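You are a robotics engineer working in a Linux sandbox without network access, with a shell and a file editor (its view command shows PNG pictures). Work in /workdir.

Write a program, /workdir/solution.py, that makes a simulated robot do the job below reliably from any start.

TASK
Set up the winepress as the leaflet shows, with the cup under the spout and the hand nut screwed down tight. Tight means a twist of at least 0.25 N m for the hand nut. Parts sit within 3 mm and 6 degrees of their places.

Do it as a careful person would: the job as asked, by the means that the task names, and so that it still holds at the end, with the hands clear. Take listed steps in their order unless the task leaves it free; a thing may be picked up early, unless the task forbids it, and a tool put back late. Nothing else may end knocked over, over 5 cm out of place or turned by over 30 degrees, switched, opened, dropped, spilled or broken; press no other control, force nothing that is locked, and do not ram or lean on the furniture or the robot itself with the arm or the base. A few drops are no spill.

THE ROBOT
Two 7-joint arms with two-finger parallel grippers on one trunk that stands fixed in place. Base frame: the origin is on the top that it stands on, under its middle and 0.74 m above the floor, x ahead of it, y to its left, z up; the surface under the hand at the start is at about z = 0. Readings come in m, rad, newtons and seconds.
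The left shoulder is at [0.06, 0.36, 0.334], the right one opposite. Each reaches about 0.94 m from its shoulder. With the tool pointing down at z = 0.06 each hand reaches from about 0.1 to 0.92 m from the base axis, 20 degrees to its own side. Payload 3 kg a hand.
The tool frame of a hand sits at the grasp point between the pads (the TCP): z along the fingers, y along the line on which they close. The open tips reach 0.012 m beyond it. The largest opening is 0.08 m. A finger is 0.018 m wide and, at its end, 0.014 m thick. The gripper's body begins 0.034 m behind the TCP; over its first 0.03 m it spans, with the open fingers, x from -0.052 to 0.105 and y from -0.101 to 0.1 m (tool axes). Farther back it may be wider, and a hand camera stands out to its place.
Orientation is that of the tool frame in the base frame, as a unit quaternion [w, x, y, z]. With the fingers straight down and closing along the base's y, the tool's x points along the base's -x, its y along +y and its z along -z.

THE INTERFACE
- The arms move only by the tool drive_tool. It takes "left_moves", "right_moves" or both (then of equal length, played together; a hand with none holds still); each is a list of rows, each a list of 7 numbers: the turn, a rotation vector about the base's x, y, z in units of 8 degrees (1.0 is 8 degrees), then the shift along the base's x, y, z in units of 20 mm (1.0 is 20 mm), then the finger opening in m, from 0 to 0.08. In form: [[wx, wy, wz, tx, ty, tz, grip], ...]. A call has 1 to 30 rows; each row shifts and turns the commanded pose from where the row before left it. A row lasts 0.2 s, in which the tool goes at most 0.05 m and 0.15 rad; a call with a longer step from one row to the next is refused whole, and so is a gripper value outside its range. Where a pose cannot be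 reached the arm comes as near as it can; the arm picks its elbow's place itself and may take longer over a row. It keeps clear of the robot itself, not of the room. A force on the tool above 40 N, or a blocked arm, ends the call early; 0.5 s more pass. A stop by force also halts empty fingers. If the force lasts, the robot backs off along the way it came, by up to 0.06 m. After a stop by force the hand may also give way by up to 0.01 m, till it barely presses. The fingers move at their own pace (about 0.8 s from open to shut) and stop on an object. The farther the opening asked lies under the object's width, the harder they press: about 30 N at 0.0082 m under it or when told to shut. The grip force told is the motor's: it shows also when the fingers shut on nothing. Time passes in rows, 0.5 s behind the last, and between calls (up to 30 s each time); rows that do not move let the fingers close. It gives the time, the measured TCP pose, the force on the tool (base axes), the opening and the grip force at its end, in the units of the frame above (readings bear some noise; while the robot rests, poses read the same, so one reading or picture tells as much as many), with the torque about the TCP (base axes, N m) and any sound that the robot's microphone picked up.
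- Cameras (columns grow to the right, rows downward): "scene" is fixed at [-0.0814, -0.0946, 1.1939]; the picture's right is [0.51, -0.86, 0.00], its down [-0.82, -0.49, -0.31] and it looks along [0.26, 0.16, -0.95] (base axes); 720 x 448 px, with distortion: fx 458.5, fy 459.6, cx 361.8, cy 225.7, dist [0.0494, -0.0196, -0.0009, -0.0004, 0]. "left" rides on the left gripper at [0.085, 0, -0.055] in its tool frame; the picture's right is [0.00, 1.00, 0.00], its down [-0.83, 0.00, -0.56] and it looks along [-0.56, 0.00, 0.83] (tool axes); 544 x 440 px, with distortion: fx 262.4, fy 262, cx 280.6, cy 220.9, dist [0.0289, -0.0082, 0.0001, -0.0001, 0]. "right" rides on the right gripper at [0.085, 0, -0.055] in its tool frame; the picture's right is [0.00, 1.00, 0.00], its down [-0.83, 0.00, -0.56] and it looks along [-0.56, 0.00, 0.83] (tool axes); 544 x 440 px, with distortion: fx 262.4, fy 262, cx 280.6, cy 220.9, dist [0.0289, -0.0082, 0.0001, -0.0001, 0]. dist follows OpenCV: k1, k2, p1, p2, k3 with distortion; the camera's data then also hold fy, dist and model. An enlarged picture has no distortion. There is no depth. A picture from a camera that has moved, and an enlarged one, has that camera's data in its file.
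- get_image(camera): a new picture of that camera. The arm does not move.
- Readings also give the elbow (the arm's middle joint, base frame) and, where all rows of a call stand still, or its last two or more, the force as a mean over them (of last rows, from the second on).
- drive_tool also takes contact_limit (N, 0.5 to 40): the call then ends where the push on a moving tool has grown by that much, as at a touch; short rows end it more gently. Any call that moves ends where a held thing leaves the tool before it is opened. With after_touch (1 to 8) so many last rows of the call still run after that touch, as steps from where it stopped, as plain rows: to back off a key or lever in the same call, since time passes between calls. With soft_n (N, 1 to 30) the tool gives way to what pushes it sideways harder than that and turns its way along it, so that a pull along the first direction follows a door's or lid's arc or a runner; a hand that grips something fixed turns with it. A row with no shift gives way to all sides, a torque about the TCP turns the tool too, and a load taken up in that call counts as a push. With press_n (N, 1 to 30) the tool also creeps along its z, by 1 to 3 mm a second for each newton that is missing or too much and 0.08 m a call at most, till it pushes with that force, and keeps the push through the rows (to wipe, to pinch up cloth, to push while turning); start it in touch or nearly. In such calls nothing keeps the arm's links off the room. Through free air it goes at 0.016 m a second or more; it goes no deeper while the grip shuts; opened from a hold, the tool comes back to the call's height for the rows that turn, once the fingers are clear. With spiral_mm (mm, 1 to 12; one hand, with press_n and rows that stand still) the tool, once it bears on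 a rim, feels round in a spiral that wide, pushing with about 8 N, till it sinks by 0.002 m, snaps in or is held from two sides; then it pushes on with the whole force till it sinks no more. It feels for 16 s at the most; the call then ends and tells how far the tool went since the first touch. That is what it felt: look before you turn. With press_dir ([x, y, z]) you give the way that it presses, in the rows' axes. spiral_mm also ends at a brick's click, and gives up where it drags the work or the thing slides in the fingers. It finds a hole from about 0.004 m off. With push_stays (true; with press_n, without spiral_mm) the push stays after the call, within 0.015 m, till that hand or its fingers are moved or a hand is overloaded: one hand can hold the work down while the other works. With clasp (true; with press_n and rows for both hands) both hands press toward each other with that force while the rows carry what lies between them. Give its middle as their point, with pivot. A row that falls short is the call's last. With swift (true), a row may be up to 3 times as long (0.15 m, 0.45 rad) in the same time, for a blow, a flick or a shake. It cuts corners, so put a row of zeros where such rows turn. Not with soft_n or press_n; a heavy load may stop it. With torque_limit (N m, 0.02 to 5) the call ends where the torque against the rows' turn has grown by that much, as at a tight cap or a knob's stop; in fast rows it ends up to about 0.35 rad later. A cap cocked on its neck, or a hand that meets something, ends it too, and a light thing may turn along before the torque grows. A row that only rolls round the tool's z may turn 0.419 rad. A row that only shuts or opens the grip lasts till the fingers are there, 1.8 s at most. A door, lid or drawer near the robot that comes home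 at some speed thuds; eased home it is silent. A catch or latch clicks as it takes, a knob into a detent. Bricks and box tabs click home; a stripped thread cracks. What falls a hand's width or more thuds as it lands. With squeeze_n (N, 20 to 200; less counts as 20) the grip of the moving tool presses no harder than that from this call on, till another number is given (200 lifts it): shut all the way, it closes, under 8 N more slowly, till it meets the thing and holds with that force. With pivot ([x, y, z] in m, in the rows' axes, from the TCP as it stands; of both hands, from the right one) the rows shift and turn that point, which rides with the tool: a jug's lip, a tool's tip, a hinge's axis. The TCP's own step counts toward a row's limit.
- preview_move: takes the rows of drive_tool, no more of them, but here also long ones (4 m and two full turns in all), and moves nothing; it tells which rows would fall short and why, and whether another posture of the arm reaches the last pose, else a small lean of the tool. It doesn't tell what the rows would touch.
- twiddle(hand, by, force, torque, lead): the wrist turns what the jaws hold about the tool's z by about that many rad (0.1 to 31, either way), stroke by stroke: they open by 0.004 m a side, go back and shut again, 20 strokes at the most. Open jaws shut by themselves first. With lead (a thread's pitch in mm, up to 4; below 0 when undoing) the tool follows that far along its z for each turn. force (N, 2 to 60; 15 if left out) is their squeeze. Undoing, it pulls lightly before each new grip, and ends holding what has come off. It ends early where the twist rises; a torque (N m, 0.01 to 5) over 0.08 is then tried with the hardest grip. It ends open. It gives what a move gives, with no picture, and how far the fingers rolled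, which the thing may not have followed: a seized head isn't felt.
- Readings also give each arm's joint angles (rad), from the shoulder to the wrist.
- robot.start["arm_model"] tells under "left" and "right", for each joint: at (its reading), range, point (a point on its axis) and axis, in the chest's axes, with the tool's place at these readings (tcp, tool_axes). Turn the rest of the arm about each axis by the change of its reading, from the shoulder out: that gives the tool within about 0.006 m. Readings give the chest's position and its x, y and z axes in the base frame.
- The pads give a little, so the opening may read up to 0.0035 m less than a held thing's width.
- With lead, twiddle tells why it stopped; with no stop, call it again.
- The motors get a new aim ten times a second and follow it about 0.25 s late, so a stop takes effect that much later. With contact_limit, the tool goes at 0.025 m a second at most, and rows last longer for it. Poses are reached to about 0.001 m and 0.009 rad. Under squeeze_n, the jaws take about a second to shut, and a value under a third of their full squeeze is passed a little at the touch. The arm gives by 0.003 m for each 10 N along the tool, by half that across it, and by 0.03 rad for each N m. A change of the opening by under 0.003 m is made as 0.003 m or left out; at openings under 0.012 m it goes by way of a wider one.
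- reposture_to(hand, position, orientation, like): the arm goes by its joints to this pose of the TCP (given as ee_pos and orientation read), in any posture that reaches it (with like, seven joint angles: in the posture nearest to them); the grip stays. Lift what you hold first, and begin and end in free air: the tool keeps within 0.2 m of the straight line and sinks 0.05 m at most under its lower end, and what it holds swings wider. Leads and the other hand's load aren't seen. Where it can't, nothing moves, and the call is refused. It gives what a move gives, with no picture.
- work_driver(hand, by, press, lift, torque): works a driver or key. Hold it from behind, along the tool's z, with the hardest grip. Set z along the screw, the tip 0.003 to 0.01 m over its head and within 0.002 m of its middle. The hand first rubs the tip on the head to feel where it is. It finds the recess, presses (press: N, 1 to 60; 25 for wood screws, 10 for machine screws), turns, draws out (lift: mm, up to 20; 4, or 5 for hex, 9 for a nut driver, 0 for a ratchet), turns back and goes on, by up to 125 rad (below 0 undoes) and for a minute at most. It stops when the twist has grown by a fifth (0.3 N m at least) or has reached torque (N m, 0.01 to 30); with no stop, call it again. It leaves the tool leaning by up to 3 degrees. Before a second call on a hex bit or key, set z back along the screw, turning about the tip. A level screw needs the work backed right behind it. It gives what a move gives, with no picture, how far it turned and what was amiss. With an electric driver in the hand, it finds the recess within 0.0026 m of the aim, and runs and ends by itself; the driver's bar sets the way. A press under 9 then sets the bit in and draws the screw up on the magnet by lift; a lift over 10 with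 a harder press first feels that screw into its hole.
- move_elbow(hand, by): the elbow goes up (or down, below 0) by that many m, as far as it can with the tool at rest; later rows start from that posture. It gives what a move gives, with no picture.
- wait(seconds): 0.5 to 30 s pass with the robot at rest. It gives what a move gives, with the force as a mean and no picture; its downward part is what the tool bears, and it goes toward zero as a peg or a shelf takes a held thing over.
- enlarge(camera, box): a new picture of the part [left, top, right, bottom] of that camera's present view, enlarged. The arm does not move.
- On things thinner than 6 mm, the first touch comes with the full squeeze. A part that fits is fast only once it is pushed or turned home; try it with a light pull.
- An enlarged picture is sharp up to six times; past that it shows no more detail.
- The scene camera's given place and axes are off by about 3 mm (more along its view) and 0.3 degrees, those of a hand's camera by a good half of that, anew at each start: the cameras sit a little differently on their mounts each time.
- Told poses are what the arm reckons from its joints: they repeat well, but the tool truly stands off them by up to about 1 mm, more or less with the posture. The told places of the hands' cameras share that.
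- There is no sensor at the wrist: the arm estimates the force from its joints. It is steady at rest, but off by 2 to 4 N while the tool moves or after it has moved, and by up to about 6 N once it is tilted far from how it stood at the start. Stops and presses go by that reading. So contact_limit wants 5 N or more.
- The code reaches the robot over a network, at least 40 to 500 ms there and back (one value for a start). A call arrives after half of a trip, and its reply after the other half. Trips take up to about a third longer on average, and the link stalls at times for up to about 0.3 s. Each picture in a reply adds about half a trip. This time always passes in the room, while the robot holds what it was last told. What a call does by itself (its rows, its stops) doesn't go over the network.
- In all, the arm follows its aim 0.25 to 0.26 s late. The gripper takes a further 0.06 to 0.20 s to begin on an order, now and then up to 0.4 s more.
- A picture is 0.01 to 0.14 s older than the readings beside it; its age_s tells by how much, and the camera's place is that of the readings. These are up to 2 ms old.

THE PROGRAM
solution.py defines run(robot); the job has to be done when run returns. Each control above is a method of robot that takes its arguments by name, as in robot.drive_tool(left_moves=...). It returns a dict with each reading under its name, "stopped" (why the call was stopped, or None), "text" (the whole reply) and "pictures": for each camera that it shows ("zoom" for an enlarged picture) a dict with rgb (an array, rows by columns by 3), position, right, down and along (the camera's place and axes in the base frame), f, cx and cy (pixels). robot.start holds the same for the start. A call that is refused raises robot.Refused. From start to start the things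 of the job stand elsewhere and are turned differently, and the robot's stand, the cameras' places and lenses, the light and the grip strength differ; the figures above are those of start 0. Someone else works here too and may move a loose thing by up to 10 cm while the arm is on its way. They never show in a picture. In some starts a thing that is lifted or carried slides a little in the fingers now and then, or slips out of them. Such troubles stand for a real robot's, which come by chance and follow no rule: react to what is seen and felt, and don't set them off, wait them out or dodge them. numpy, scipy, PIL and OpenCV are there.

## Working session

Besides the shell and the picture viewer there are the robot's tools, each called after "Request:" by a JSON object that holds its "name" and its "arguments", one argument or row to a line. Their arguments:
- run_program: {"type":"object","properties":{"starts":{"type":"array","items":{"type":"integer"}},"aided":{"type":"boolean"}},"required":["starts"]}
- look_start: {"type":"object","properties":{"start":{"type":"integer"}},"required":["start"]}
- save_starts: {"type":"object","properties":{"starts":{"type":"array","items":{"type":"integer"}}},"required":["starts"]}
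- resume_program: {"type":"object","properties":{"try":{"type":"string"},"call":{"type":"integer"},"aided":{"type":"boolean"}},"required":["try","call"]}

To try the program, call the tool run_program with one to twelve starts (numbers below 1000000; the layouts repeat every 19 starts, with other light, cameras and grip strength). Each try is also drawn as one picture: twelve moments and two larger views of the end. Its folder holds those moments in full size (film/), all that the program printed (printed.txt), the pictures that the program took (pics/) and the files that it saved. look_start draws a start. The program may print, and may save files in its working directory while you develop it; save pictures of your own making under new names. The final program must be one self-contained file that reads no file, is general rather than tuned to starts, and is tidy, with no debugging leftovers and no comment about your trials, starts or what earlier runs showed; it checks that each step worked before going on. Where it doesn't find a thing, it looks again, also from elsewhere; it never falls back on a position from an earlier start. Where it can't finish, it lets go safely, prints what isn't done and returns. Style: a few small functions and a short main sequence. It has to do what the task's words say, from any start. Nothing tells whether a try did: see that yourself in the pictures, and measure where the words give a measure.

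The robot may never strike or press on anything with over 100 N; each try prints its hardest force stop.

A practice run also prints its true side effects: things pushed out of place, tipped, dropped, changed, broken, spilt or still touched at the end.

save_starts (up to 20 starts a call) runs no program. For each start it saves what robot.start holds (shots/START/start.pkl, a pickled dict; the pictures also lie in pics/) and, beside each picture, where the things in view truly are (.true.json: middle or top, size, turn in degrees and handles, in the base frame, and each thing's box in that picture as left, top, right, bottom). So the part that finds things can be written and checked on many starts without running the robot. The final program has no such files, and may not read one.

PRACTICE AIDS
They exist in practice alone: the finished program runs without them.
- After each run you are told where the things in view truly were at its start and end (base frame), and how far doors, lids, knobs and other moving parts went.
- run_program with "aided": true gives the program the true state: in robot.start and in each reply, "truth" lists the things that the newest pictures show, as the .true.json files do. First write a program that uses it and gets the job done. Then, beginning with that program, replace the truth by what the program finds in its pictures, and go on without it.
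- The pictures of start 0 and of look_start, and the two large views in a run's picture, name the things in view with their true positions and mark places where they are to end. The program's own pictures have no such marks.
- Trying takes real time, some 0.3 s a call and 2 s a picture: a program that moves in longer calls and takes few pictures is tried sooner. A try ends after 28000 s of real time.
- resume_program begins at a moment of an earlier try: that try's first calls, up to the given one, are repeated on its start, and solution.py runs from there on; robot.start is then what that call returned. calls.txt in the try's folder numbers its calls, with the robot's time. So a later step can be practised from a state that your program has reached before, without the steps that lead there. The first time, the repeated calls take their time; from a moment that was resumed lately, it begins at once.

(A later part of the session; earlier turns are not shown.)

```bash
cd /workdir && cat src/g_*.py src/h_*.py
```

```text
# ---------------------------------------------------------------- planning and getting about

LIFT = 0.06


class Bench:
    """The two hands, and what is known to stand where."""

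    def __init__(self, robot):
        self.hands = [Hand(robot, name) for name in HANDS]
        self.wall = self.press = self.leaflet = None
        self.loose, self.seated, self.last_seen = [], [], []
        self.bases = [Thing(POLE, flat())] + [Thing(ARM_BASE, flat(*hand.arm.points[0, :2])) for hand in self.hands]

    def other(self, hand):
        return self.hands[hand is self.hands[0]]

    def things(self, but=None):
        known = [*self.bases, self.press, self.leaflet, *self.loose, *self.seated]
        return [thing for thing in known if thing and thing is not but]

    def lacks(self, kind):
        return sum(part.shape is kind.shape for part in self.loose + self.seated) < kind.count

    def mover(self, hand, opening, load=None, but=None, at_seat=False, other_posture=PARKED):
        """A planner for the hand. At a seat it may come close to the press and to the parts on it."""
        obstacles = [(Thing(WALL, self.wall), 0.03)] + [(base, 2 * MM) for base in self.bases]
        obstacles += [(part, 4 * MM) for part in self.loose + self.seated * (not at_seat) if part is not but]
        if self.press:
            obstacles.append((Thing(PRESS_BULK, self.press.pose), 0 if at_seat else 4 * MM))
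        if self.leaflet:
            obstacles.append((Thing(LEAFLET_BULK, self.leaflet.pose), 0.008))
        return Mover(hand.arm, opening, load, obstacles, self.other(hand).arm.spheres(other_posture[None], 0.08))

    @property
    def floor(self):
        """The height above which fast moves meet nothing unknown."""
        return 0.048 if self.press and self.leaflet else 0.29


@dataclass
class Choice:
    """A hand, the posture that it begins in, the poses it goes through, and how it holds a part that is at the pose."""
    comfort: float = -np.inf
    hand: Hand = None
    posture: np.ndarray = None
    way: list = None
    pose: np.ndarray = None
    grasp: Grasp = None

    def __bool__(self):
        return bool(np.isfinite(self.comfort))


def best(choices):
    return max(choices, key=lambda choice: choice.comfort, default=Choice())


def choices(hand, mover, ways, poses, grasp=None):
    """One choice for each way. Postures from which something went wrong count for less."""
    comforts, postures = mover.rate(ways)
    for failed in hand.failures:
        comforts -= np.abs(postures - failed).max(1) < 0.3
    return [Choice(comfort, hand, *each, grasp) for comfort, *each in zip(comforts, postures, ways, poses)]


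def backed_off(pose):
    return pose @ frame((0, 0, -0.07))


def ways_to_take(bench, hand, grasp, poses, part=None):
    ways = [[backed_off(at), at, shifted(at, LIFT * UP)] for at in np.array(poses) @ grasp.pose]
    return choices(hand, bench.mover(hand, grasp.gape, but=part), ways, poses, grasp)


def way_to_take(bench, hand, grasp, part):
    return best(ways_to_take(bench, hand, grasp, KINDS[part.shape].same_poses(part.pose), part))


def way_to_seat(bench, hand, grasp, step, seat, part=None, misplaced=None):
    """The way on to the seat; or, for a part that lies misplaced there, the same way backward."""
    seat, grasp = bench.press.pose @ seat, Grasp(grasp.pose, grasp.width, grasp.width + step.play)
    poses = step.kind.same_poses(misplaced.pose if misplaced else seat)
    ways = [[shifted(at, seat[:3, :3] @ offset) for offset in step.way] + [at, backed_off(at)]
            for at in np.array(poses) @ grasp.pose]
    mover = bench.mover(hand, grasp.gape, but=misplaced or part, at_seat=True)
    return best(choices(hand, mover, [way[::-1] for way in ways] if misplaced else ways, poses, grasp))


def ways_to_view(bench, hand, target, distance, leans):
    poses = [aimed(tool(0, 0, 0, yaw * DEG, lean * DEG), target, distance)
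             for yaw in range(0, 360, 20) for lean in leans]
    return choices(hand, bench.mover(hand, 0.08), [[pose] for pose in poses], poses)


def travel(bench, hand, posture):
    """Takes the hand through free air to the posture."""
    mover = bench.mover(hand, hand.reading("grip_width"), hand.load, other_posture=bench.other(hand).posture)
    route = mover.route(hand.posture, posture, bench.floor)
    if route is None:
        raise Trouble(f"no free route for the {hand.name} arm")
    for a, b in zip([hand.posture, *route], route):
        count = int(np.abs(b - a)[:6].max() / 1.1) + 1
        for share in np.arange(1, count + 1) / count:
            if stopped := hand.jump(a + share * (b - a)):
                raise Trouble(stopped)


def park(bench, hand):
    if np.abs(hand.posture - PARKED).max() > 0.1:
        travel(bench, hand, PARKED)


def go(bench, choice):
    """Brings the chosen hand to its posture, with the other one out of the way."""
    if not choice:
        raise Trouble("out of reach")
    choice.hand.attempt = choice.posture
    park(bench, bench.other(choice.hand))
    travel(bench, choice.hand, choice.posture)
    choice.hand.call("wait", seconds=0.5)


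# ---------------------------------------------------------------- looking around

SPOTS = [(0.36, 0.28), (0.36, -0.28), (0.15, 0), (0.58, -0.05), (0.55, -0.45), (0.2, -0.5), (0.58, 0.3), (0.25, 0.55)]
FREE = [4 * MM] * 3 + [1 * DEG] * 3


def tour(bench, spots):
    """Takes a camera over each spot in turn, first looking straight down and then aslant; yields its hand."""
    for lean, (x, y) in product((34, 5), spots):
        hand = bench.hands[bool(y < 0)]
        try:
            go(bench, best(ways_to_view(bench, hand, np.array([x, y, 0]), 0.5, [lean])))
        except Trouble:
            continue
        yield hand


def note_fixtures(bench, picture):
    if not bench.press and (press := find_press(picture)).score > 0.58:
        bench.press = press
    if not bench.leaflet and (leaflet := find_leaflet(picture, bench.wall, bench.things())).score > 0.48:
        bench.leaflet = leaflet
    return bench.press and bench.leaflet


def get_bearings(bench):
    """Finds the wall before anything moves, then parks the arms and finds the press and the leaflet."""
    for swing in (0, 0.3, -0.6, 0.3):
        for hand in bench.hands * bool(swing):
            hand.drive(hand.pose @ flat(yaw=swing))
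        pictures = [hand.picture() for hand in bench.hands]
        if (wall := find_wall(pictures)) is not None:
            bench.wall = wall
            break
    else:
        raise Trouble("the wall was not found")
    for hand in bench.hands * 2:
        with suppress(Trouble):
            park(bench, hand)
    views = chain(pictures, (hand.picture() for hand in tour(bench, SPOTS)))
    if not any(note_fixtures(bench, picture) for picture in views):
        raise Trouble("the press or the leaflet was not found")


def sightings_of_press(bench, hand):
    """Pictures of the press from four sides, each with where it seems to stand."""
    views = [view for view in ways_to_view(bench, hand, apply(bench.press.pose, 0.13 * UP), 0.32, (8, 45))
             if view.comfort > 1.2]
    sightings, taken = [], [best(views).pose]
    while views and len(sightings) < 4:
        view = views.pop(np.argmax([min(np.linalg.norm(turn_between(view.pose, pose)) for pose in taken)
                                    for view in views]))
        with suppress(Trouble):
            go(bench, view)
            picture = hand.picture(bench.press)
            press = fit(picture, refit(picture, bench.press, 0.012), FREE)
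            if press.score > 0.55:
                sightings.append((picture, press)), taken.append(view.pose)
    return sightings


def calibrate(bench):
    """Finds how the cameras truly sit on the hands, and with that where the press truly stands."""
    sightings = [sightings_of_press(bench, hand) for hand in bench.hands]
    if min(map(len, sightings)) < 2:
        raise Trouble("the press could not be seen well")
    spread = np.r_[0.02, 0.02, 0.05, ([2 * MM] * 3 + [0.25 * DEG] * 3) * 2]

    def poses(values):
        x, y, yaw, *mounts = values * spread
        return bench.press.pose @ flat(x, y, 0, yaw), [frame(*mount) for mount in np.reshape(mounts, (2, 2, 3))]

    def misses(values):
        press, mounts = poses(values)
        return np.r_[values, np.ravel([
            (picture.project(apply(picture.pose @ inverse(picture.pose @ mount) @ press, PRESS.skin))
             - picture.project(apply(seen.pose, PRESS.skin))) / picture.pixels_per_metre(seen.middle) / (2 * MM)
            for mount, each in zip(mounts, sightings) for picture, seen in each])]

    bench.press.pose, mounts = poses(least_squares(misses, np.zeros(15), loss="soft_l1").x)
    for hand, mount in zip(bench.hands, mounts):
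        hand.mount = mount


def scan(bench, hand):
    """Adds the missing parts that the hand's camera sees, each borne out by an enlarged picture."""
    wide = hand.picture()
    for kind in filter(bench.lacks, KINDS.values()):
        for guess in sorted(guesses(wide, kind, bench.things()), key=lambda guess: -guess.score):
            if guess.score > 0.45 and bench.lacks(kind) and all(
                    part.distance(guess.middle[None])[0] > 0.01 for part in bench.loose):
                part = refit(hand.picture(guess), guess, 5 * MM, 5 * DEG, bench.things())
                if part.score > 0.6:
                    bench.loose.append(part)


def survey(bench, spots=()):
    """Looks around, at the given spots first, till every part is accounted for."""
    if any(map(bench.lacks, KINDS.values())):
        for hand in tour(bench, [*spots, *SPOTS]):
            scan(bench, hand)
            if not any(map(bench.lacks, KINDS.values())):
                break
```

```bash
cd /workdir && cat src/i_*.py; cat dev/hook.py; cat dev/l.sh dev/ll.sh
```

```text
# ---------------------------------------------------------------- handling the parts

HELD = [5 * MM, 5 * MM, 1 * MM, 0.5 * DEG, 0.5 * DEG, 0.7 * DEG]
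KNOWN = [1.5 * MM, 1.5 * MM, 1 * MM, 0.15 * DEG, 0.15 * DEG, 0.5 * DEG]
SEATED = [3 * MM, 3 * MM, 1 * MM, 0.7 * DEG, 0.7 * DEG, 5 * DEG]
PADS = frame(turn=(np.pi / 2, 0, 0))


def clearest(things):
    return max(things, key=lambda thing: thing.score)


def reach(hand, goal, slack=3 * MM):
    if (left := hand.feel(goal)) > slack:
        raise Trouble(f"the {hand.name} hand stopped {left / MM:.0f} mm short")


def venture(hand, goal):
    """Goes to a goal in close quarters, and notes the way back."""
    hand.way_out.insert(0, hand.pose)
    reach(hand, goal)


def withdraw(hand):
    while hand.way_out:
        reach(hand, hand.way_out[0], 0.01)
        del hand.way_out[0]


def look_at_load(bench, hand):
    """Measures how the load sits between the pads, where it may have slid or swung."""
    shape, picture = hand.load.shape, hand.picture(hand.held).relative_to(hand.pose @ PADS)
    others = [Thing(PRESS, inverse(hand.pose @ PADS) @ bench.press.pose)]
    before = inverse(PADS) @ hand.load.pose

    def sought(pose, reach):
        return search(picture, Thing(shape, pose), reach, others=others, grain=max(0.8 * MM, reach / 8))

    same = clearest(fit(picture, sought(flat(z=aside) @ before, 4 * MM), HELD, others) for aside in (0, -2 * MM, 2 * MM))
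    if same.score < 0.8:
        swung = sorted((sought(flat(yaw=swing * DEG) @ before, 0.012) for swing in range(-30, 31, 3)),
                       key=lambda thing: thing.score)
        swung = clearest(fit(picture, each, HELD[:5] + [3 * DEG], others) for each in swung[-3:])
        same = swung if swung.score > same.score + 0.1 else same
    if same.score < 0.45:
        raise Trouble(f"the {KINDS[shape].name} does not show in the hand")
    hand.load = Thing(shape, PADS @ same.pose, same.score)


def look_at_press(bench, hand):
    """The press's pose as the hand's camera sees it from where it is."""
    picture = hand.picture()
    press = fit(picture, bench.press, KNOWN, bench.seated + ([hand.held] if hand.load else []))
    return (press if press.score > 0.45 else bench.press).pose


def pick(bench, choice, part):
    hand, grasp, kind = choice.hand, choice.grasp, KINDS[part.shape]
    hand.grip(grasp.gape)
    go(bench, choice)
    seen = refit(hand.picture(part), Thing(part.shape, choice.pose), 0.012, 10 * DEG, bench.things(but=part))
    bench.loose.remove(part)
    bench.last_seen = [part.middle[:2]]
    if seen.score < 0.55:
        raise Trouble(f"the {kind.name} is no longer where it was")
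    at = seen.pose @ grasp.pose
    venture(hand, at @ frame((0, 0, -0.045)))
    venture(hand, at)
    hand.grip(0, squeeze_n=kind.squeeze)
    if abs(hand.reading("grip_width") - grasp.width) > 4 * MM:
        hand.grip(grasp.gape)
        raise Trouble(f"the fingers did not close on the {kind.name}")
    hand.load = Thing(part.shape, inverse(grasp.pose))
    hand.way_out = [shifted(at, (pose - choice.way[1])[:3, 3]) for pose in choice.way[2:]]
    withdraw(hand)
    look_at_load(bench, hand)


def lower(hand, pose):
    """Brings the load down on to the pose, and a little farther if nothing bears it there."""
    goal = pose @ inverse(hand.load.pose)
    hand.way_out.insert(0, hand.pose)
    hand.feel(shifted(goal, -2 * MM * UP))
    if (left := (hand.pose - goal)[2, 3]) > 4.5 * MM:
        raise Trouble(f"the {KINDS[hand.load.shape].name} was stopped {left / MM:.0f} mm too high")


def let_go(hand, play):
    hand.grip(hand.reading("grip_width") + play)
    hand.load, hand.way_out = None, [backed_off(hand.pose)]
    withdraw(hand)


def hold_of(hand):
    return Grasp(inverse(hand.load.pose), float(hand.reading("grip_width")), 0.08)


def align(bench, hand, wanted):
    """Steers the load to a pose told in the press's frame, by sight of both; gives the press's pose as seen."""
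    for _ in range(4):
        look_at_load(bench, hand)
        press = look_at_press(bench, hand)
        goal = press @ wanted @ inverse(hand.load.pose)
        if gap(hand.held.pose, press @ wanted) < 0.8 * MM and np.linalg.norm(turn_between(goal, hand.pose)) < DEG:
            break
        reach(hand, goal)
    return press


def place(bench, choice, step, seat):
    hand = choice.hand
    go(bench, choice)
    target = inverse(bench.press.pose) @ choice.pose
    stops = [shifted(target, seat[:3, :3] @ offset) for offset in step.way]
    for stop in stops[1:]:
        look_at_load(bench, hand)
        venture(hand, bench.press.pose @ stop @ inverse(hand.load.pose))
    lower(hand, align(bench, hand, stops[-1]) @ target)
    let_go(hand, step.play)
    check_seat(bench, hand, Thing(step.kind.shape, target))


def check_seat(bench, hand, wanted):
    """Books the part as seated if it shows at the wanted pose on the press, or as loose if it shows near it."""
    wanted = Thing(wanted.shape, look_at_press(bench, hand) @ wanted.pose)
    picture, others = hand.picture(wanted), [bench.press, *bench.seated]
    part = fit(picture, search(picture, wanted, 3 * MM, others=others, grain=0.8 * MM), SEATED, others)
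    if part.score < 0.7:
        guesses = (search(picture, Thing(wanted.shape, shifted(wanted.pose, high * MM * UP)), 0.012,
                          np.arange(-10, 11, 5) * DEG, others) for high in (0, 3, 6))
        aside = clearest(fit(picture, guess, [5 * MM] * 3 + [5 * DEG] * 3, others) for guess in guesses)
        part = aside if aside.score > part.score + 0.1 else part
    off, turn = np.linalg.norm(part.middle - wanted.middle), np.linalg.norm(turn_between(part.pose, wanted.pose))
    if part.score < 0.45:
        raise Trouble(f"the {KINDS[part.shape].name} does not show on its seat")
    if off > 2.3 * MM or turn > 4.5 * DEG:
        bench.loose.append(part)
        raise Trouble(f"the {KINDS[part.shape].name} is {off / MM:.1f} mm and {turn / DEG:.0f} degrees off its seat")
    bench.seated.append(part)


def free_poses(bench, kind):
    """Poses on open table, well away from everything."""
    spots = np.array([(x, y, 0.01) for x in np.arange(0.24, 0.66, 0.05) for y in np.arange(-0.4, 0.41, 0.05)])
    things = [Thing(WALL, bench.wall), Thing(LEAFLET_BULK, bench.leaflet.pose), *bench.things()]
    room = np.min([thing.distance(spots) for thing in things], axis=0)
    spots = spots[room > kind.shape.radius + 0.035]
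    yaws = np.arange(0, 360, 30) * DEG
    return [flat(x, y, 0, yaw) @ frame(-kind.shape.middle * (1, 1, 0))
            for x, y, _ in spots[::len(spots) // 24 + 1] for yaw in yaws]


def set_down(bench, hand, holds=()):
    """Puts the load on the table, if possible where one of the holds (a hand and its grasp) can take it."""
    kind, hold = KINDS[hand.load.shape], hold_of(hand)
    hold.gape = hold.width + 0.012
    ways = list(filter(None, ways_to_take(bench, hand, hold, free_poses(bench, kind))))
    if not ways:
        raise Trouble(f"no room to put the {kind.name} down")
    poses = [way.pose for way in ways]
    later = [[way.comfort for way in ways_to_take(bench, *each, poses)] for each in holds]
    for way, comfort in zip(ways, np.max(later + [[-2] * len(ways)], axis=0)):
        way.comfort += comfort
    choice = best(ways)
    choice.posture = hand.arm.solve(choice.posture[None], choice.way[-1][None], 8)[0][0]
    go(bench, choice)
    with suppress(Trouble):
        look_at_load(bench, hand)
    hand.feel(shifted(choice.pose @ inverse(hand.load.pose), 0.02 * UP))
    with suppress(Trouble):
        lower(hand, choice.pose)
    bench.loose.append(Thing(kind.shape, choice.pose))
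    let_go(hand, 0.012)


def fetch(bench, step, seats):
    """Picks up the handiest part; or moves an awkward one to where it can be taken well."""
    parts = [part for part in bench.loose if part.shape is step.kind.shape]
    if not parts:
        raise Trouble(f"no {step.kind.name} was found")
    for part, seat in product(parts, seats):
        if np.linalg.norm(part.middle - apply(bench.press.pose @ seat, part.shape.middle)) < 0.02:
            return pick(bench, best(way_to_seat(bench, hand, grasp, step, seat, misplaced=part)
                                    for hand in bench.hands for grasp in step.grasps), part)
    options, holds = [], []
    for hand, grasp in product(bench.hands, step.grasps):
        if seating := best(way_to_seat(bench, hand, grasp, step, seat, parts[0]) for seat in seats):
            holds.append((hand, grasp))
            options += [(seating.comfort, way_to_take(bench, hand, grasp, part), part) for part in parts]
    if not holds:
        raise Trouble("the seat is out of reach")
    _, choice, part = max(options, key=lambda option: option[0] + option[1].comfort)
    if choice:
        return pick(bench, choice, part)
    choice = best(way_to_take(bench, hand, grasp, parts[0]) for hand in bench.hands for grasp in step.kind.grasps)
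    pick(bench, choice, parts[0])
    set_down(bench, choice.hand, holds)


def deliver(bench, hand, step, seats):
    """Seats the hand's load and strikes that seat off the list; puts the load down if it is held too awkwardly."""
    ways = [way_to_seat(bench, hand, hold_of(hand), step, seat) for seat in seats]
    which = np.argmax([way.comfort for way in ways])
    if ways[which].comfort < -0.5:
        return set_down(bench, hand)
    place(bench, ways[which], step, seats[which])
    del seats[which]


def recover(bench):
    """Backs the hands out of whatever they were doing; frees one that is not sure of its load."""
    for hand in bench.hands:
        if hand.attempt is not None:
            hand.failures.append(hand.attempt)
        with suppress(Trouble):
            withdraw(hand)
        hand.attempt, hand.way_out = None, []
        if hand.load and hand.reading("grip_width") < 5 * MM:
            hand.load, bench.last_seen = None, [hand.pose[:2, 3]]
        if hand.load:
            try:
                look_at_load(bench, hand)
            except Trouble:
                with suppress(Trouble):
                    set_down(bench, hand)


def do_step(bench, step):
    seats = list(step.seats)
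    for _ in range(6 + 6 * len(seats)):
        try:
            if holding := [hand for hand in bench.hands if hand.load]:
                deliver(bench, holding[0], step, seats)
            else:
                survey(bench, bench.last_seen)
                fetch(bench, step, seats)
        except Trouble as trouble:
            print(f"{step.name}: {trouble}")
            recover(bench)
        if not seats:
            return
    raise Trouble("too many tries")


def tighten(bench):
    """Screws the hand nut down till the twist is reached, and checks that it has come down on the washer."""
    nut, grasp = bench.seated.pop(), NUTS.grasps[0]
    poses = NUTS.same_poses(flat(*nut.pose[:3, 3], yaw_of(nut.pose)))
    ways = [way for hand in bench.hands for way in choices(
        hand, bench.mover(hand, grasp.gape, at_seat=True), [[backed_off(at), at] for at in poses @ grasp.pose], poses)]
    for way in filter(None, ways):
        way.comfort -= 0.3 * abs(way.posture[6] - EASY[6])
    choice = best(ways)
    hand = choice.hand
    hand.grip(grasp.gape)
    go(bench, choice)
    nut = fit(hand.picture(nut), Thing(NUT, choice.pose), SEATED, bench.things())
    venture(hand, flat(*nut.pose[:3, 3], yaw_of(nut.pose)) @ grasp.pose)
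    for _ in range(4):
        if stopped := hand.call("twiddle", hand=hand.name, by=31, force=15, torque=0.45, lead=2):
            break
    hand.opening, hand.way_out = 0.08, [backed_off(hand.pose)]
    withdraw(hand)
    down = Thing(NUT, look_at_press(bench, hand) @ NUT_DOWN)
    picture = hand.picture(down)
    nut = fit(picture, search(picture, down, 2 * MM, np.arange(0, 60, 4) * DEG), SEATED, bench.things())


def run(robot):
    bench = Bench(robot)
    try:
        get_bearings(bench)
        calibrate(bench)
        for step in STEPS:
            do_step(bench, step)
        tighten(bench)
        for hand in bench.hands:
            park(bench, hand)
    except Trouble as trouble:
        print("Not done:", trouble)


# ---- dev hook
import pickle, sys, time, traceback
np.set_printoptions(precision=2, suppress=True, linewidth=200)
_NAMES = {id(v): k for k, v in list(globals().items()) if isinstance(v, Shape)}
_TN = {'HALF_BOARD': 'half board', 'BLOCK': 'notched block', 'PLATE': 'pressure plate', 'WASHER': 'thick washer', 'NUT': 'hand nut', 'CUP': 'enamel cup', 'LEAFLET': 'leaflet'}
_S = dict(n=0, t=0, fits=[], log=open('log.txt', 'w'), truth=[], depth=0, bench=None)
def _log(*a):
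    print(f"{_S['n']:4d} {_S['t']:6.1f}", ' ' * _S['depth'], *a, file=_S['log'], flush=True)
def _show(T): return np.r_[T[:3, 3] * 1000, np.degrees(Rotation.from_matrix(T[:3, :3]).as_euler('xyz'))].round(1)
def _th(t): return (_NAMES[id(t.shape)], t.pose, t.score)
def _vs(t):
    n = _TN.get(_NAMES[id(t.shape)]); c = [x for x in _S['truth'] if x['name'] == n]
    if not c: return ''
    m = apply(t.pose, np.array([0, 0.0345, 0.015])) if t.shape is HALF_BOARD else t.middle
    x = min(c, key=lambda x: np.linalg.norm(m - x['centre']))
    return f"truth-est {((x['centre'] - m) * 1000).round(1)} yaw {x['yaw']} tilt {x['tilt']}"
_call = Hand.call
def _call2(self, control, **a):
    try: r = _call(self, control, **a)
    except Trouble as e:
        _log('REFUSED', control, e); raise
    _S['n'] += 1; _S['t'] = self.readings['t']
    if 'truth' in self.readings and control == 'enlarge':
        t = self.readings['truth']; _S['truth'] = t['things'] if isinstance(t, dict) else t
    if control == 'enlarge':
        self.readings['pictures']['zoom']['n'] = _S['n']
    elif control != 'wait':
        rows = a.get(self.name + '_moves')
        what = f"{len(rows)}x{np.array(rows[0][3:6]) * 20 * len(rows)} g{rows[0][6] * 1000:.0f}" if rows else ''
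        extra = [l[:200] for l in self.readings['text'].split('\n') if not l.startswith(('left_', 'right_', 'chest', 't:', 'left joints', 'right joints', 'stopped in row')) and l]
        _log('.', self.name[0], control, what, _show(self.pose), 'w%.1f' % (self.reading('grip_width') * 1000), 'F', self.reading('contact_force'), 'q', self.posture, ('STOP ' + r[:90]) if r else '', *extra)
    return r
Hand.call = _call2
_fit = fit
def fit(picture, thing, slack, others=(), reach=2 * MM):
    r = _fit(picture, thing, slack, others, reach)
    who = sys._getframe(1).f_code.co_name
    k = 1
    while who in ('refit', '<genexpr>', 'clearest', '<listcomp>', '<lambda>'):
        k += 1; who = sys._getframe(k).f_code.co_name
    if who not in ('guesses', 'find_leaflet', 'find_press'):
        _S['fits'].append(dict(who=who, n=picture.data.get('n'), pose=picture.pose, blockers=[_th(t) for t in picture.blockers], thing=_th(thing), others=[_th(t) for t in others], slack=slack, reach=reach, result=_th(r), truth=_S['truth']))
        _log('fit', who, _NAMES[id(r.shape)], '%.2f' % r.score, _show(r.pose), 'moved', ((r.middle - thing.middle) * 1000).round(1), _vs(r) if who != 'look_at_load' else '')
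    return r
def _wrap(name, after=None):
    f = globals()[name]
    def g(*a, **k):
        if not after: _log('>', name, *[x.name for x in a if hasattr(x, 'name')], *[f'{x.hand.name} {x.comfort:.2f}' for x in a if isinstance(x, Choice) and x])
        _S['depth'] += 1
        try: r = f(*a, **k)
        except Trouble as e:
            _log('!', name, e); raise
        finally: _S['depth'] -= 1
        if after: after(r, *a)
        return r
    globals()[name] = g
for _n in ('pick', 'place', 'fetch', 'set_down', 'recover', 'do_step', 'tighten', 'scan'): _wrap(_n)
_wrap('look_at_load', lambda r, b, h: _log('load', _show(h.load.pose), _vs(h.held)))
_wrap('calibrate', lambda r, b: _log('press', _show(b.press.pose), *[_show(h.mount) for h in b.hands]))
_wrap('get_bearings', lambda r, b: _log('wall', _show(b.wall), 'press', _show(b.press.pose), '%.2f' % b.press.score, 'leaflet', _show(b.leaflet.pose), '%.2f' % b.leaflet.score))
_run = run
def run(robot):
    try: _run(robot)
    except Exception: _log(traceback.format_exc()); raise
    finally: pickle.dump(_S['fits'], open('fits.pkl', 'wb'))
#!/bin/sh
# usage: l.sh 013_1 from to
r=${1%_*}; s=${1#*_}
grep -v -e reposture -e sightings /workdir/runs/${r}_start$s/log.txt | awk -v a=${2:-0} -v b=${3:-99999} '$1>=a && $1<=b' | sed -e 's/  */ /g' -e 's/\[ /[/g' -e 's/drive_tool //' -e 's/ q \[[^]]*\]//' -e 's/stopped in row .* hand): the force on the tool changed.*/touch/' -e 's/look_at_//' | cut -d' ' -f1,2,4- | sed 's/^ //' | cut -c1-${4:-170}
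#!/bin/sh
# usage: ll.sh 015_1 from to [width]   (with repostures)
r=${1%_*}; s=${1#*_}
grep -v -e sightings -e "fit look_at_load" /workdir/runs/${r}_start$s/log.txt | awk -v a=${2:-0} -v b=${3:-99999} '$1>=a && $1<=b' | sed -e 's/  */ /g' -e 's/\[ /[/g' -e 's/drive_tool //' -e 's/ F \[[^]]*\]//' -e 's/stopped in row .* hand): the force on the tool changed.*/touch/' -e 's/look_at_//' | sed 's/^ //' | cut -c1-${4:-200}
```

```bash
cd /workdir && ls runs/ | tail -30; ls runs/015_start2 | head; dev/ll.sh 015_2 40 135 220 | head -150
```

```text
005_start0
006_start0
007_start0
008_start0
009_start0
010_start0
010_start1
010_start2
010_start3
010_start4
010_start5
010_start6
010_start7
010_start8
010_start9
011_start0
012_start0
013_start0
013_start1
013_start2
013_start5
014_start1
015_start0
015_start1
015_start2
015_start3
015_start4
015_start5
015_start6
015_start7
calls.txt
film
film.png
fits.pkl
log.txt
pics
printed.txt
solution.py
41 65.0 fit scan PLATE 0.97 [422.3 250.3 0.1 -0. -0. -6.7] moved [0.3 0.6 0.1] truth-est [-1.3 1.7 0.4] yaw -156.0 tilt 0
42 65.0 fit scan NUT 0.81 [377.5 404. -0. 0. -0. 6.5] moved [0.5 -0.9 -0. ] truth-est [-0.5 2. 0. ] yaw -113.0 tilt 0
43 65.0 fit scan HALF_BOARD 0.89 [372.6 559.4 -0.1 0. 0. 150.8] moved [0.8 0.6 -0.1] truth-est [-0.8 1.7 0.1] yaw 151.0 tilt 0
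44 65.0 fit scan HALF_BOARD 0.80 [155. 193.6 -0.1 -0. 0. 175.5] moved [-0.7 -0.6 -0.1] truth-est [-1.3 2.8 0.1] yaw 175.0 tilt 0
45 65.0 fit scan BLOCK 0.85 [174.5 -169.4 -0. -0. -0. 110.8] moved [0.3 0.1 -0. ] truth-est [-1.5 2.4 0. ] yaw 111.0 tilt 0
46 65.0 fit scan BLOCK 0.87 [401.4 -220.7 -0.1 -0. -0. 43.5] moved [0.2 0.1 -0.1] truth-est [-1.4 2.7 0.1] yaw 44.0 tilt 0
47 65.0 fit scan WASHER 0.77 [466.7 417. 0. 0. -0. -5.8] moved [-0.3 0.1 0. ] truth-est [-2.7 -0. 8.5] yaw -97.0 tilt 0
48 65.0 fit scan CUP 0.84 [629.5 -41.8 -0.1 -0. -0. 5.4] moved [0.2 0.4 -0.1] truth-est [-2.5 3.8 0.2] yaw -131.0 tilt 0
49 74.3 . l reposture_to [194.8 401.8 796. 168. 11.6 150.3] w80.0 q [-0.31 -0.8 0. 1.45 0.01 2.2 -0.81] 
50 76.4 . r reposture_to [396. -266.8 406.5 -180. -34. -160. ] w80.0 q [0.26 -0.26 0.03 2.12 -0.03 1.87 -0.06] 
51 77.5 > scan right
53 77.5 fit scan BLOCK 0.89 [191.3 -347.9 -0.1 0. 0. 150.9] moved [0.2 0.7 -0.1] truth-est [-0.3 -0.1 0.1] yaw 151.0 tilt 0
54 77.5 fit scan BLOCK 0.87 [487.3 -383.1 -0.1 -0. -0. 59.1] moved [-0.2 -0.9 -0.1] truth-est [-0.3 0.1 0.1] yaw 59.0 tilt 0
54 77.5 > fetch cup under the spout
54 77.5 > pick left 1.83
55 82.5 . l 1x[0 0 0] g80 [194.8 401.7 796. 168.1 11.5 150.2] w80.0 q [-0.31 -0.8 0. 1.45 0.01 2.2 -0.81] 
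56 85.2 . r reposture_to [196.7 -401.3 795.9 -167.9 11.7 -150.2] w80.0 q [-0.31 -0.8 0. 1.45 0.01 2.2 -0.81] 
57 87.5 . l reposture_to [620. 280.1 578.8 169.4 -16.9 122.1] w80.0 q [0.18 0.14 0.11 1.26 -0.36 1.82 -0.83] 
58 89.8 . l reposture_to [607.1 -89.7 78.5 179.9 -45.1 65.4] w80.0 q [0.86 1.07 0. 1.1 -0.71 1.42 -0.86] 
60 90.9 fit pick CUP 0.08 [630.8 -41. -0.1 0. -0. -121.2] moved [-0.2 -0.7 -0. ] truth-est [62.2 36. 0.2] yaw -133.0 tilt 0
60 90.9 ! pick the cup is no longer where it was
60 90.9 ! fetch the cup is no longer where it was
60 90.9 > recover
61 94.3 . l reposture_to [619.5 277.2 580.3 168.8 -17.2 121.9] w80.0 q [0.31 0.14 -0.04 1.27 -0.35 1.81 -0.83] 
62 96.8 . l reposture_to [195.6 401. 795.5 167.8 11.7 149.9] w80.0 q [-0.32 -0.8 0. 1.45 0.01 2.2 -0.81] 
63 99.7 . r reposture_to [526.5 -325.8 660.5 -156.9 -11.4 -73. ] w80.0 q [0.1 -0.44 0.01 1.82 -0.11 1.33 -1.79] 
64 101.8 . r reposture_to [593.3 -55.2 406.8 179.7 -34. 20.2] w80.0 q [0.43 -0.09 0.1 2.19 -0.21 0.46 -2.81] 
65 102.9 > scan right
67 102.9 fit scan CUP 0.71 [693.6 -5.6 -0. -0. 0. 12.7] moved [-0.5 -0.2 -0. ] truth-est [-0.6 0.6 0.1] yaw -133.0 tilt 0
67 102.9 > fetch cup under the spout
67 102.9 > pick right 1.85
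68 105.2 . r 1x[0 0 0] g80 [593.8 -55.5 407.5 179.9 -33.9 19.9] w80.0 q [0.43 -0.09 0.1 2.19 -0.21 0.46 -2.81] 
69 108.6 . r reposture_to [651.8 -44.5 251. 173.7 29.1 -130.8] w80.0 q [0.33 0.31 0.15 2. 0.58 0.46 -0.9 ] 
70 111.9 . r reposture_to [677.8 -56.5 79.6 -179.8 -45. 72.2] w80.0 q [0.22 0.71 0.21 1.82 1.37 0.47 1. ] 
72 113.1 fit pick CUP 1.00 [693.8 -4.7 -0.3 -0. -0. -111. ] moved [0.2 0.8 -0.3] truth-est [-0.8 -0.3 0.4] yaw -133.0 tilt 0
73 114.9 . r 2x[2.8 18.59 -19. ] g80 [680.9 -37.6 60.9 -179.8 -44.8 69.2] w80.0 q [0.24 0.78 0.24 1.76 1.44 0.39 0.98] 
74 117.3 . r 3x[11.6 29.62 -31.33] g80 [692.2 -7.6 30.3 179.5 -45.1 69.3] w80.0 q [0.29 0.9 0.25 1.63 1.45 0.35 0.99] 
75 119.5 . r 1x[0 0 0] g0 [692.3 -8.2 30.1 179.5 -45.1 69.3] w56.9 q [0.28 0.9 0.25 1.63 1.45 0.35 0.99] 
76 122.4 . r 3x[0.2 0.22 59.46] g0 [693. -7.7 89.4 -179.9 -45.1 68.9] w56.9 q [0.3 0.76 0.22 1.71 1.36 0.39 1.12] 
77 122.4 load [-18.4 -0.1 24. 179.9 44.9 180. ] truth-est [-1. 0.1 0.1] yaw -133.0 tilt 0
77 122.4 > place cup under the spout right 1.40
78 125.5 . r reposture_to [573.9 -52.9 277.5 178.4 -47.7 82.7] w56.9 q [0.21 0.11 0.23 2.21 1.22 0.69 1.2 ] 
79 127.4 . r reposture_to [395. -130.6 329.8 179.6 -44.9 90.1] w56.9 q [0.19 -0.55 0.17 2.72 1.07 0.97 1.27] 
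80 129.2 . r reposture_to [394.6 -130.4 117.1 -179.9 -44.8 90.1] w56.9 q [0.21 0.07 0.23 2.7 1.6 0.68 0.55] 
82 130.3 load [-18.2 -0.1 23.9 180. 44.8 180. ] truth-est [0. -0.3 0.1] yaw -112.0 tilt 0
83 133.9 . r 4x[-0.18 4.53 -71.97] g0 [394.9 -126.6 45. -180. -44.8 89.5] w56.9 q [0.22 0.33 0.22 2.6 1.78 0.65 0.28] 
84 133.9 load [-18.2 -0.1 24. 179.9 44.6 180. ] truth-est [0.1 -0.5 -0. ] yaw -113.0 tilt 0
85 135.7 . r 2x[-0.06 25.41 0.88] g0 [395. -100.8 46.4 179.8 -44.8 90.2] w56.9 q [0.26 0.35 0.25 2.57 1.83 0.62 0.29] 
86 135.7 load [-18.1 -0.1 24.1 179.9 44.3 180. ] truth-est [0.2 0. 0.7] yaw -112.0 tilt 0
87 135.7 fit press PRESS 0.75 [395.6 50.5 -1. 0. 0. -90.2] moved [0.4 1.1 -1.2] 
88 136.8 . r 1x[0.21 1.29 -1.67] g0 [396. -99.7 44.2 179.5 -44.3 90.3] w56.9 q [0.26 0.35 0.25 2.56 1.83 0.61 0.29] 
89 136.8 load [-18. -0.1 24.2 179.9 44.1 180. ] truth-est [-0.6 -0. -0.5] yaw -112.0 tilt 1
90 136.8 fit press PRESS 0.83 [395.6 50.2 -0.9 0. 0. -90.2] moved [0.4 0.8 -1. ] 
91 138.3 . r 1x[-0.32 -0.25 -5.46] g0 [395.3 -100. 41.8 179.8 -44.4 89.8] w56.8 q [0.26 0.36 0.25 2.56 1.84 0.61 0.28] STOP touch
92 139.4 . r 1x[-0.12 -0.14 -2.86] g0 [395.3 -100.1 41.8 179.8 -44.4 89.8] w56.8 q [0.26 0.36 0.25 2.56 1.84 0.61 0.28] STOP touch
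93 140.4 . r 1x[0 0 0] g69 [395.3 -100. 41.7 179.8 -44.4 89.8] w68.8 q [0.26 0.36 0.25 2.56 1.84 0.61 0.28] 
94 143.8 . r 4x[-0.43 -48.96 50.02] g69 [394.6 -149. 92.2 179.7 -44.5 89.9] w68.8 q [0.19 0.14 0.21 2.69 1.63 0.68 0.44] 
95 143.8 fit press PRESS 0.71 [395.9 50.5 -0.8 0. 0.1 -90.2] moved [0.7 1.1 -0.9] 
96 143.8 fit check_seat CUP 0.98 [395.9 -95.3 11.8 -0.1 0.2 -90. ] moved [-0.3 -0.2 0.7] truth-est [-0.9 -0.6 0.3] yaw -112.0 tilt 0
96 143.8 > do_step half boards
96 143.8 > fetch half boards
96 143.8 > pick left 1.93
97 147.3 . l 1x[0 0 0] g38 [195. 401.8 795.8 167.9 11.7 150. ] w37.8 q [-0.31 -0.8 0. 1.45 0.01 2.2 -0.81] 
98 149.4 . r reposture_to [511.8 -193.4 519.5 135.9 2.7 -176.1] w68.8 q [-0.03 -0.33 0.08 2.08 0.81 1.43 -0.17] 
99 152.0 . r reposture_to [196.4 -401.6 795.9 -167.7 11.5 -150.1] w68.8 q [-0.32 -0.8 0. 1.45 0.01 2.2 -0.81] 
100 153.9 . l reposture_to [470.2 539.4 488.9 169.1 -13.1 163.9] w37.8 q [-0.38 -0.31 0.08 2. -0.26 1.53 -0.59] 
101 155.5 . l reposture_to [399.4 506.8 90.4 180. -30.2 150.7] w37.8 q [-0.46 0.19 0.18 2.55 -0.53 0.88 -0.35] 
103 156.6 fit pick HALF_BOARD 0.94 [371.4 559.9 -0.3 0. 0. 150.8] moved [0.3 0.5 -0.2] truth-est [0.4 1.2 0.3] yaw 151.0 tilt 0
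104 158.4 . l 2x[-11.69 7.59 -22.33] g38 [386.9 512.7 68.5 179.7 -29.8 150.8] w37.8 q [-0.47 0.23 0.15 2.57 -0.59 0.81 -0.32] 
105 160.8 . l 3x[-19.62 11.15 -39.1 ] g38 [367.1 523.6 29.5 -179.9 -30.1 150.7] w37.7 q [-0.48 0.33 0.09 2.58 -0.7 0.71 -0.25] 
106 162.0 . l 1x[0 0 0] g0 [367.1 523.5 29.5 -179.9 -30.1 150.7] w13.4 q [-0.48 0.33 0.09 2.58 -0.7 0.71 -0.25] 
107 164.9 . l 3x[0.18 0.35 59.89] g0 [366.9 523.6 89.3 -180. -30.1 150.9] w13.4 q [-0.48 0.14 0.13 2.63 -0.57 0.83 -0.38] 
108 164.9 load [-2.9 33.7 33. 179.8 -30.5 -0.1] truth-est [0.8 1.2 0.6] yaw 151.0 tilt 0
108 164.9 > place half boards left 1.18
109 167.3 . l reposture_to [493.6 294.9 255.8 175.4 -33.2 124. ] w13.4 q [-0.12 0.01 0.44 2.25 -0.42 1.33 -0.48] 
110 169.7 . l reposture_to [341. 35. 450.2 -179.9 -30.5 90.1] w13.4 q [0.87 -0.13 0.12 1.89 -0.27 1.83 -0.59] 
111 170.9 . l reposture_to [341.6 35.7 295.5 -179.9 -30.5 89.6] w13.4 q [0.85 -0.04 0.14 2.19 -0.28 1.45 -0.5 ] 
113 172.0 load [-3. 33.6 32.9 179.5 -30.7 -0.2] truth-est [1.1 1.6 0.2] yaw 89.0 tilt 0
114 176.5 . l 5x[0.82 0.84 -91.81] g0 [341.6 35.4 204. -179.2 -30.7 89.1] w13.4 q [0.83 0.09 0.14 2.28 -0.32 1.25 -0.43] 
115 176.5 load [-2.9 33.7 32.9 179.3 -30.7 -0.1] truth-est [1.2 1.2 0.5] yaw 90.0 tilt 1
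116 177.9 . l 1x[17.84 -0.44 -1.45] g0 [359.5 35.1 201.7 -179.1 -30.8 89.2] w13.4 q [0.82 0.13 0.13 2.24 -0.33 1.25 -0.45] 
117 177.9 load [-2.8 33.6 32.8 179.3 -30.5 -0.1] truth-est [1. 1.7 0.1] yaw 90.0 tilt 1
118 177.9 fit press PRESS 0.81 [394.2 48.7 0.1 0. -0.1 -90. ] moved [-0.8 -0.4 0.1] 
119 180.5 . l 2x[1.86 -0.1 -33.74] g0 [361.1 34.7 170.1 -179.3 -30.4 89.8] w13.4 q [0.81 0.18 0.12 2.26 -0.35 1.17 -0.42] STOP touch
120 181.4 . l 1x[-0.16 0.1 -1.85] g0 [361.4 34.4 170.1 -179.4 -30.4 89.7] w13.4 q [0.81 0.18 0.12 2.26 -0.35 1.17 -0.42] 
121 183.1 . l 1x[0 0 0] g18 [361.3 34.4 170.1 -179.4 -30.4 89.9] w18.5 q [0.81 0.18 0.13 2.26 -0.35 1.17 -0.42] STOP stopped in row 1 (left hand): the force on the tool passed its limit at 40 N (the readings stops so far
122 186.5 . l 4x[0.61 -35.44 60.36] g18 [362.3 -1.6 231.3 -179.4 -30.4 89.9] w18.5 q [0.83 0.16 0.15 2.11 -0.31 1.35 -0.44] stops so far: 1, the hardest at 40 N
123 186.5 fit press PRESS 0.66 [394.6 48.8 0.1 0. -0. -90. ] moved [-0.5 -0.4 0. ] 
124 186.5 fit check_seat HALF_BOARD 0.96 [395.1 48.5 139.9 -0.6 0.1 90. ] moved [-0.3 -0.3 -0.5] truth-est [0.6 1.4 0.5] yaw 90.0 tilt 0
124 186.5 > fetch half boards
124 186.5 > pick right 1.52
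125 190.1 . r 1x[0 0 0] g38 [195.1 -402. 795.8 -167.7 11.5 -150.1] w38.1 q [-0.31 -0.8 0. 1.45 0. 2.2 -0.81] stops so far: 1, the hardest at 40 N
126 192.7 . l reposture_to [465.4 246.3 572.4 174.5 -10.2 126.8] w18.5 q [0.27 -0.32 0.08 1.78 -0.16 1.77 -0.62] stops so far: 1, the hardest at 40 N
127 194.5 . l reposture_to [195.2 401. 795.7 167.9 11.7 150.1] w18.5 q [-0.31 -0.8 0. 1.45 0.01 2.2 -0.81] stops so far: 1, the hardest at 40 N
128 196.7 . r reposture_to [185.7 -294.8 795.8 -178.9 16.9 -150. ] w38.1 q [0.46 -0.8 0.01 1.45 0. 2.2 -0.06] stops so far: 1, the hardest at 40 N
129 198.4 . r reposture_to [345.4 57.9 531.3 160.3 -7.7 -150.7] w38.1 q [0.83 -0.17 -0.01 1.78 0.37 1.55 0.33] stops so far: 1, the hardest at 40 N
130 200.2 . r reposture_to [201. 156. 90.4 179.7 -30.1 175.3] w38.1 q [1.23 0.45 -0.04 2.12 0.71 0.87 0.72] stops so far: 1, the hardest at 40 N
132 201.3 fit pick HALF_BOARD 0.90 [154.3 195.5 -0.4 0. 0. 175.3] moved [0.7 0.4 -0.3] truth-est [-0.5 0.9 0.4] yaw 175.0 tilt 0
133 203.2 . r 2x[-13.51 3.19 -22.63] g38 [187.4 159. 67.4 -179.7 -29.9 175.1] w38.1 q [1.24 0.5 -0.02 2.11 0.73 0.82 0.72] stops so far: 1, the hardest at 40 N
134 205.5 . r 3x[-21.93 1.91 -38.1 ] g38 [165.3 161.3 29.7 -179.7 -29.9 175.1] w38.1 q [1.25 0.58 0.02 2.11 0.78 0.74 0.69] stops so far: 1, the hardest at 40 N
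135 206.7 . r 1x[0 0 0] g0 [165.7 161.4 29.7 179.9 -30. 175.7] w13.4 q [1.24 0.58 0.03 2.11 0.78 0.74 0.68] stops so far: 1, the hardest at 40 N
```

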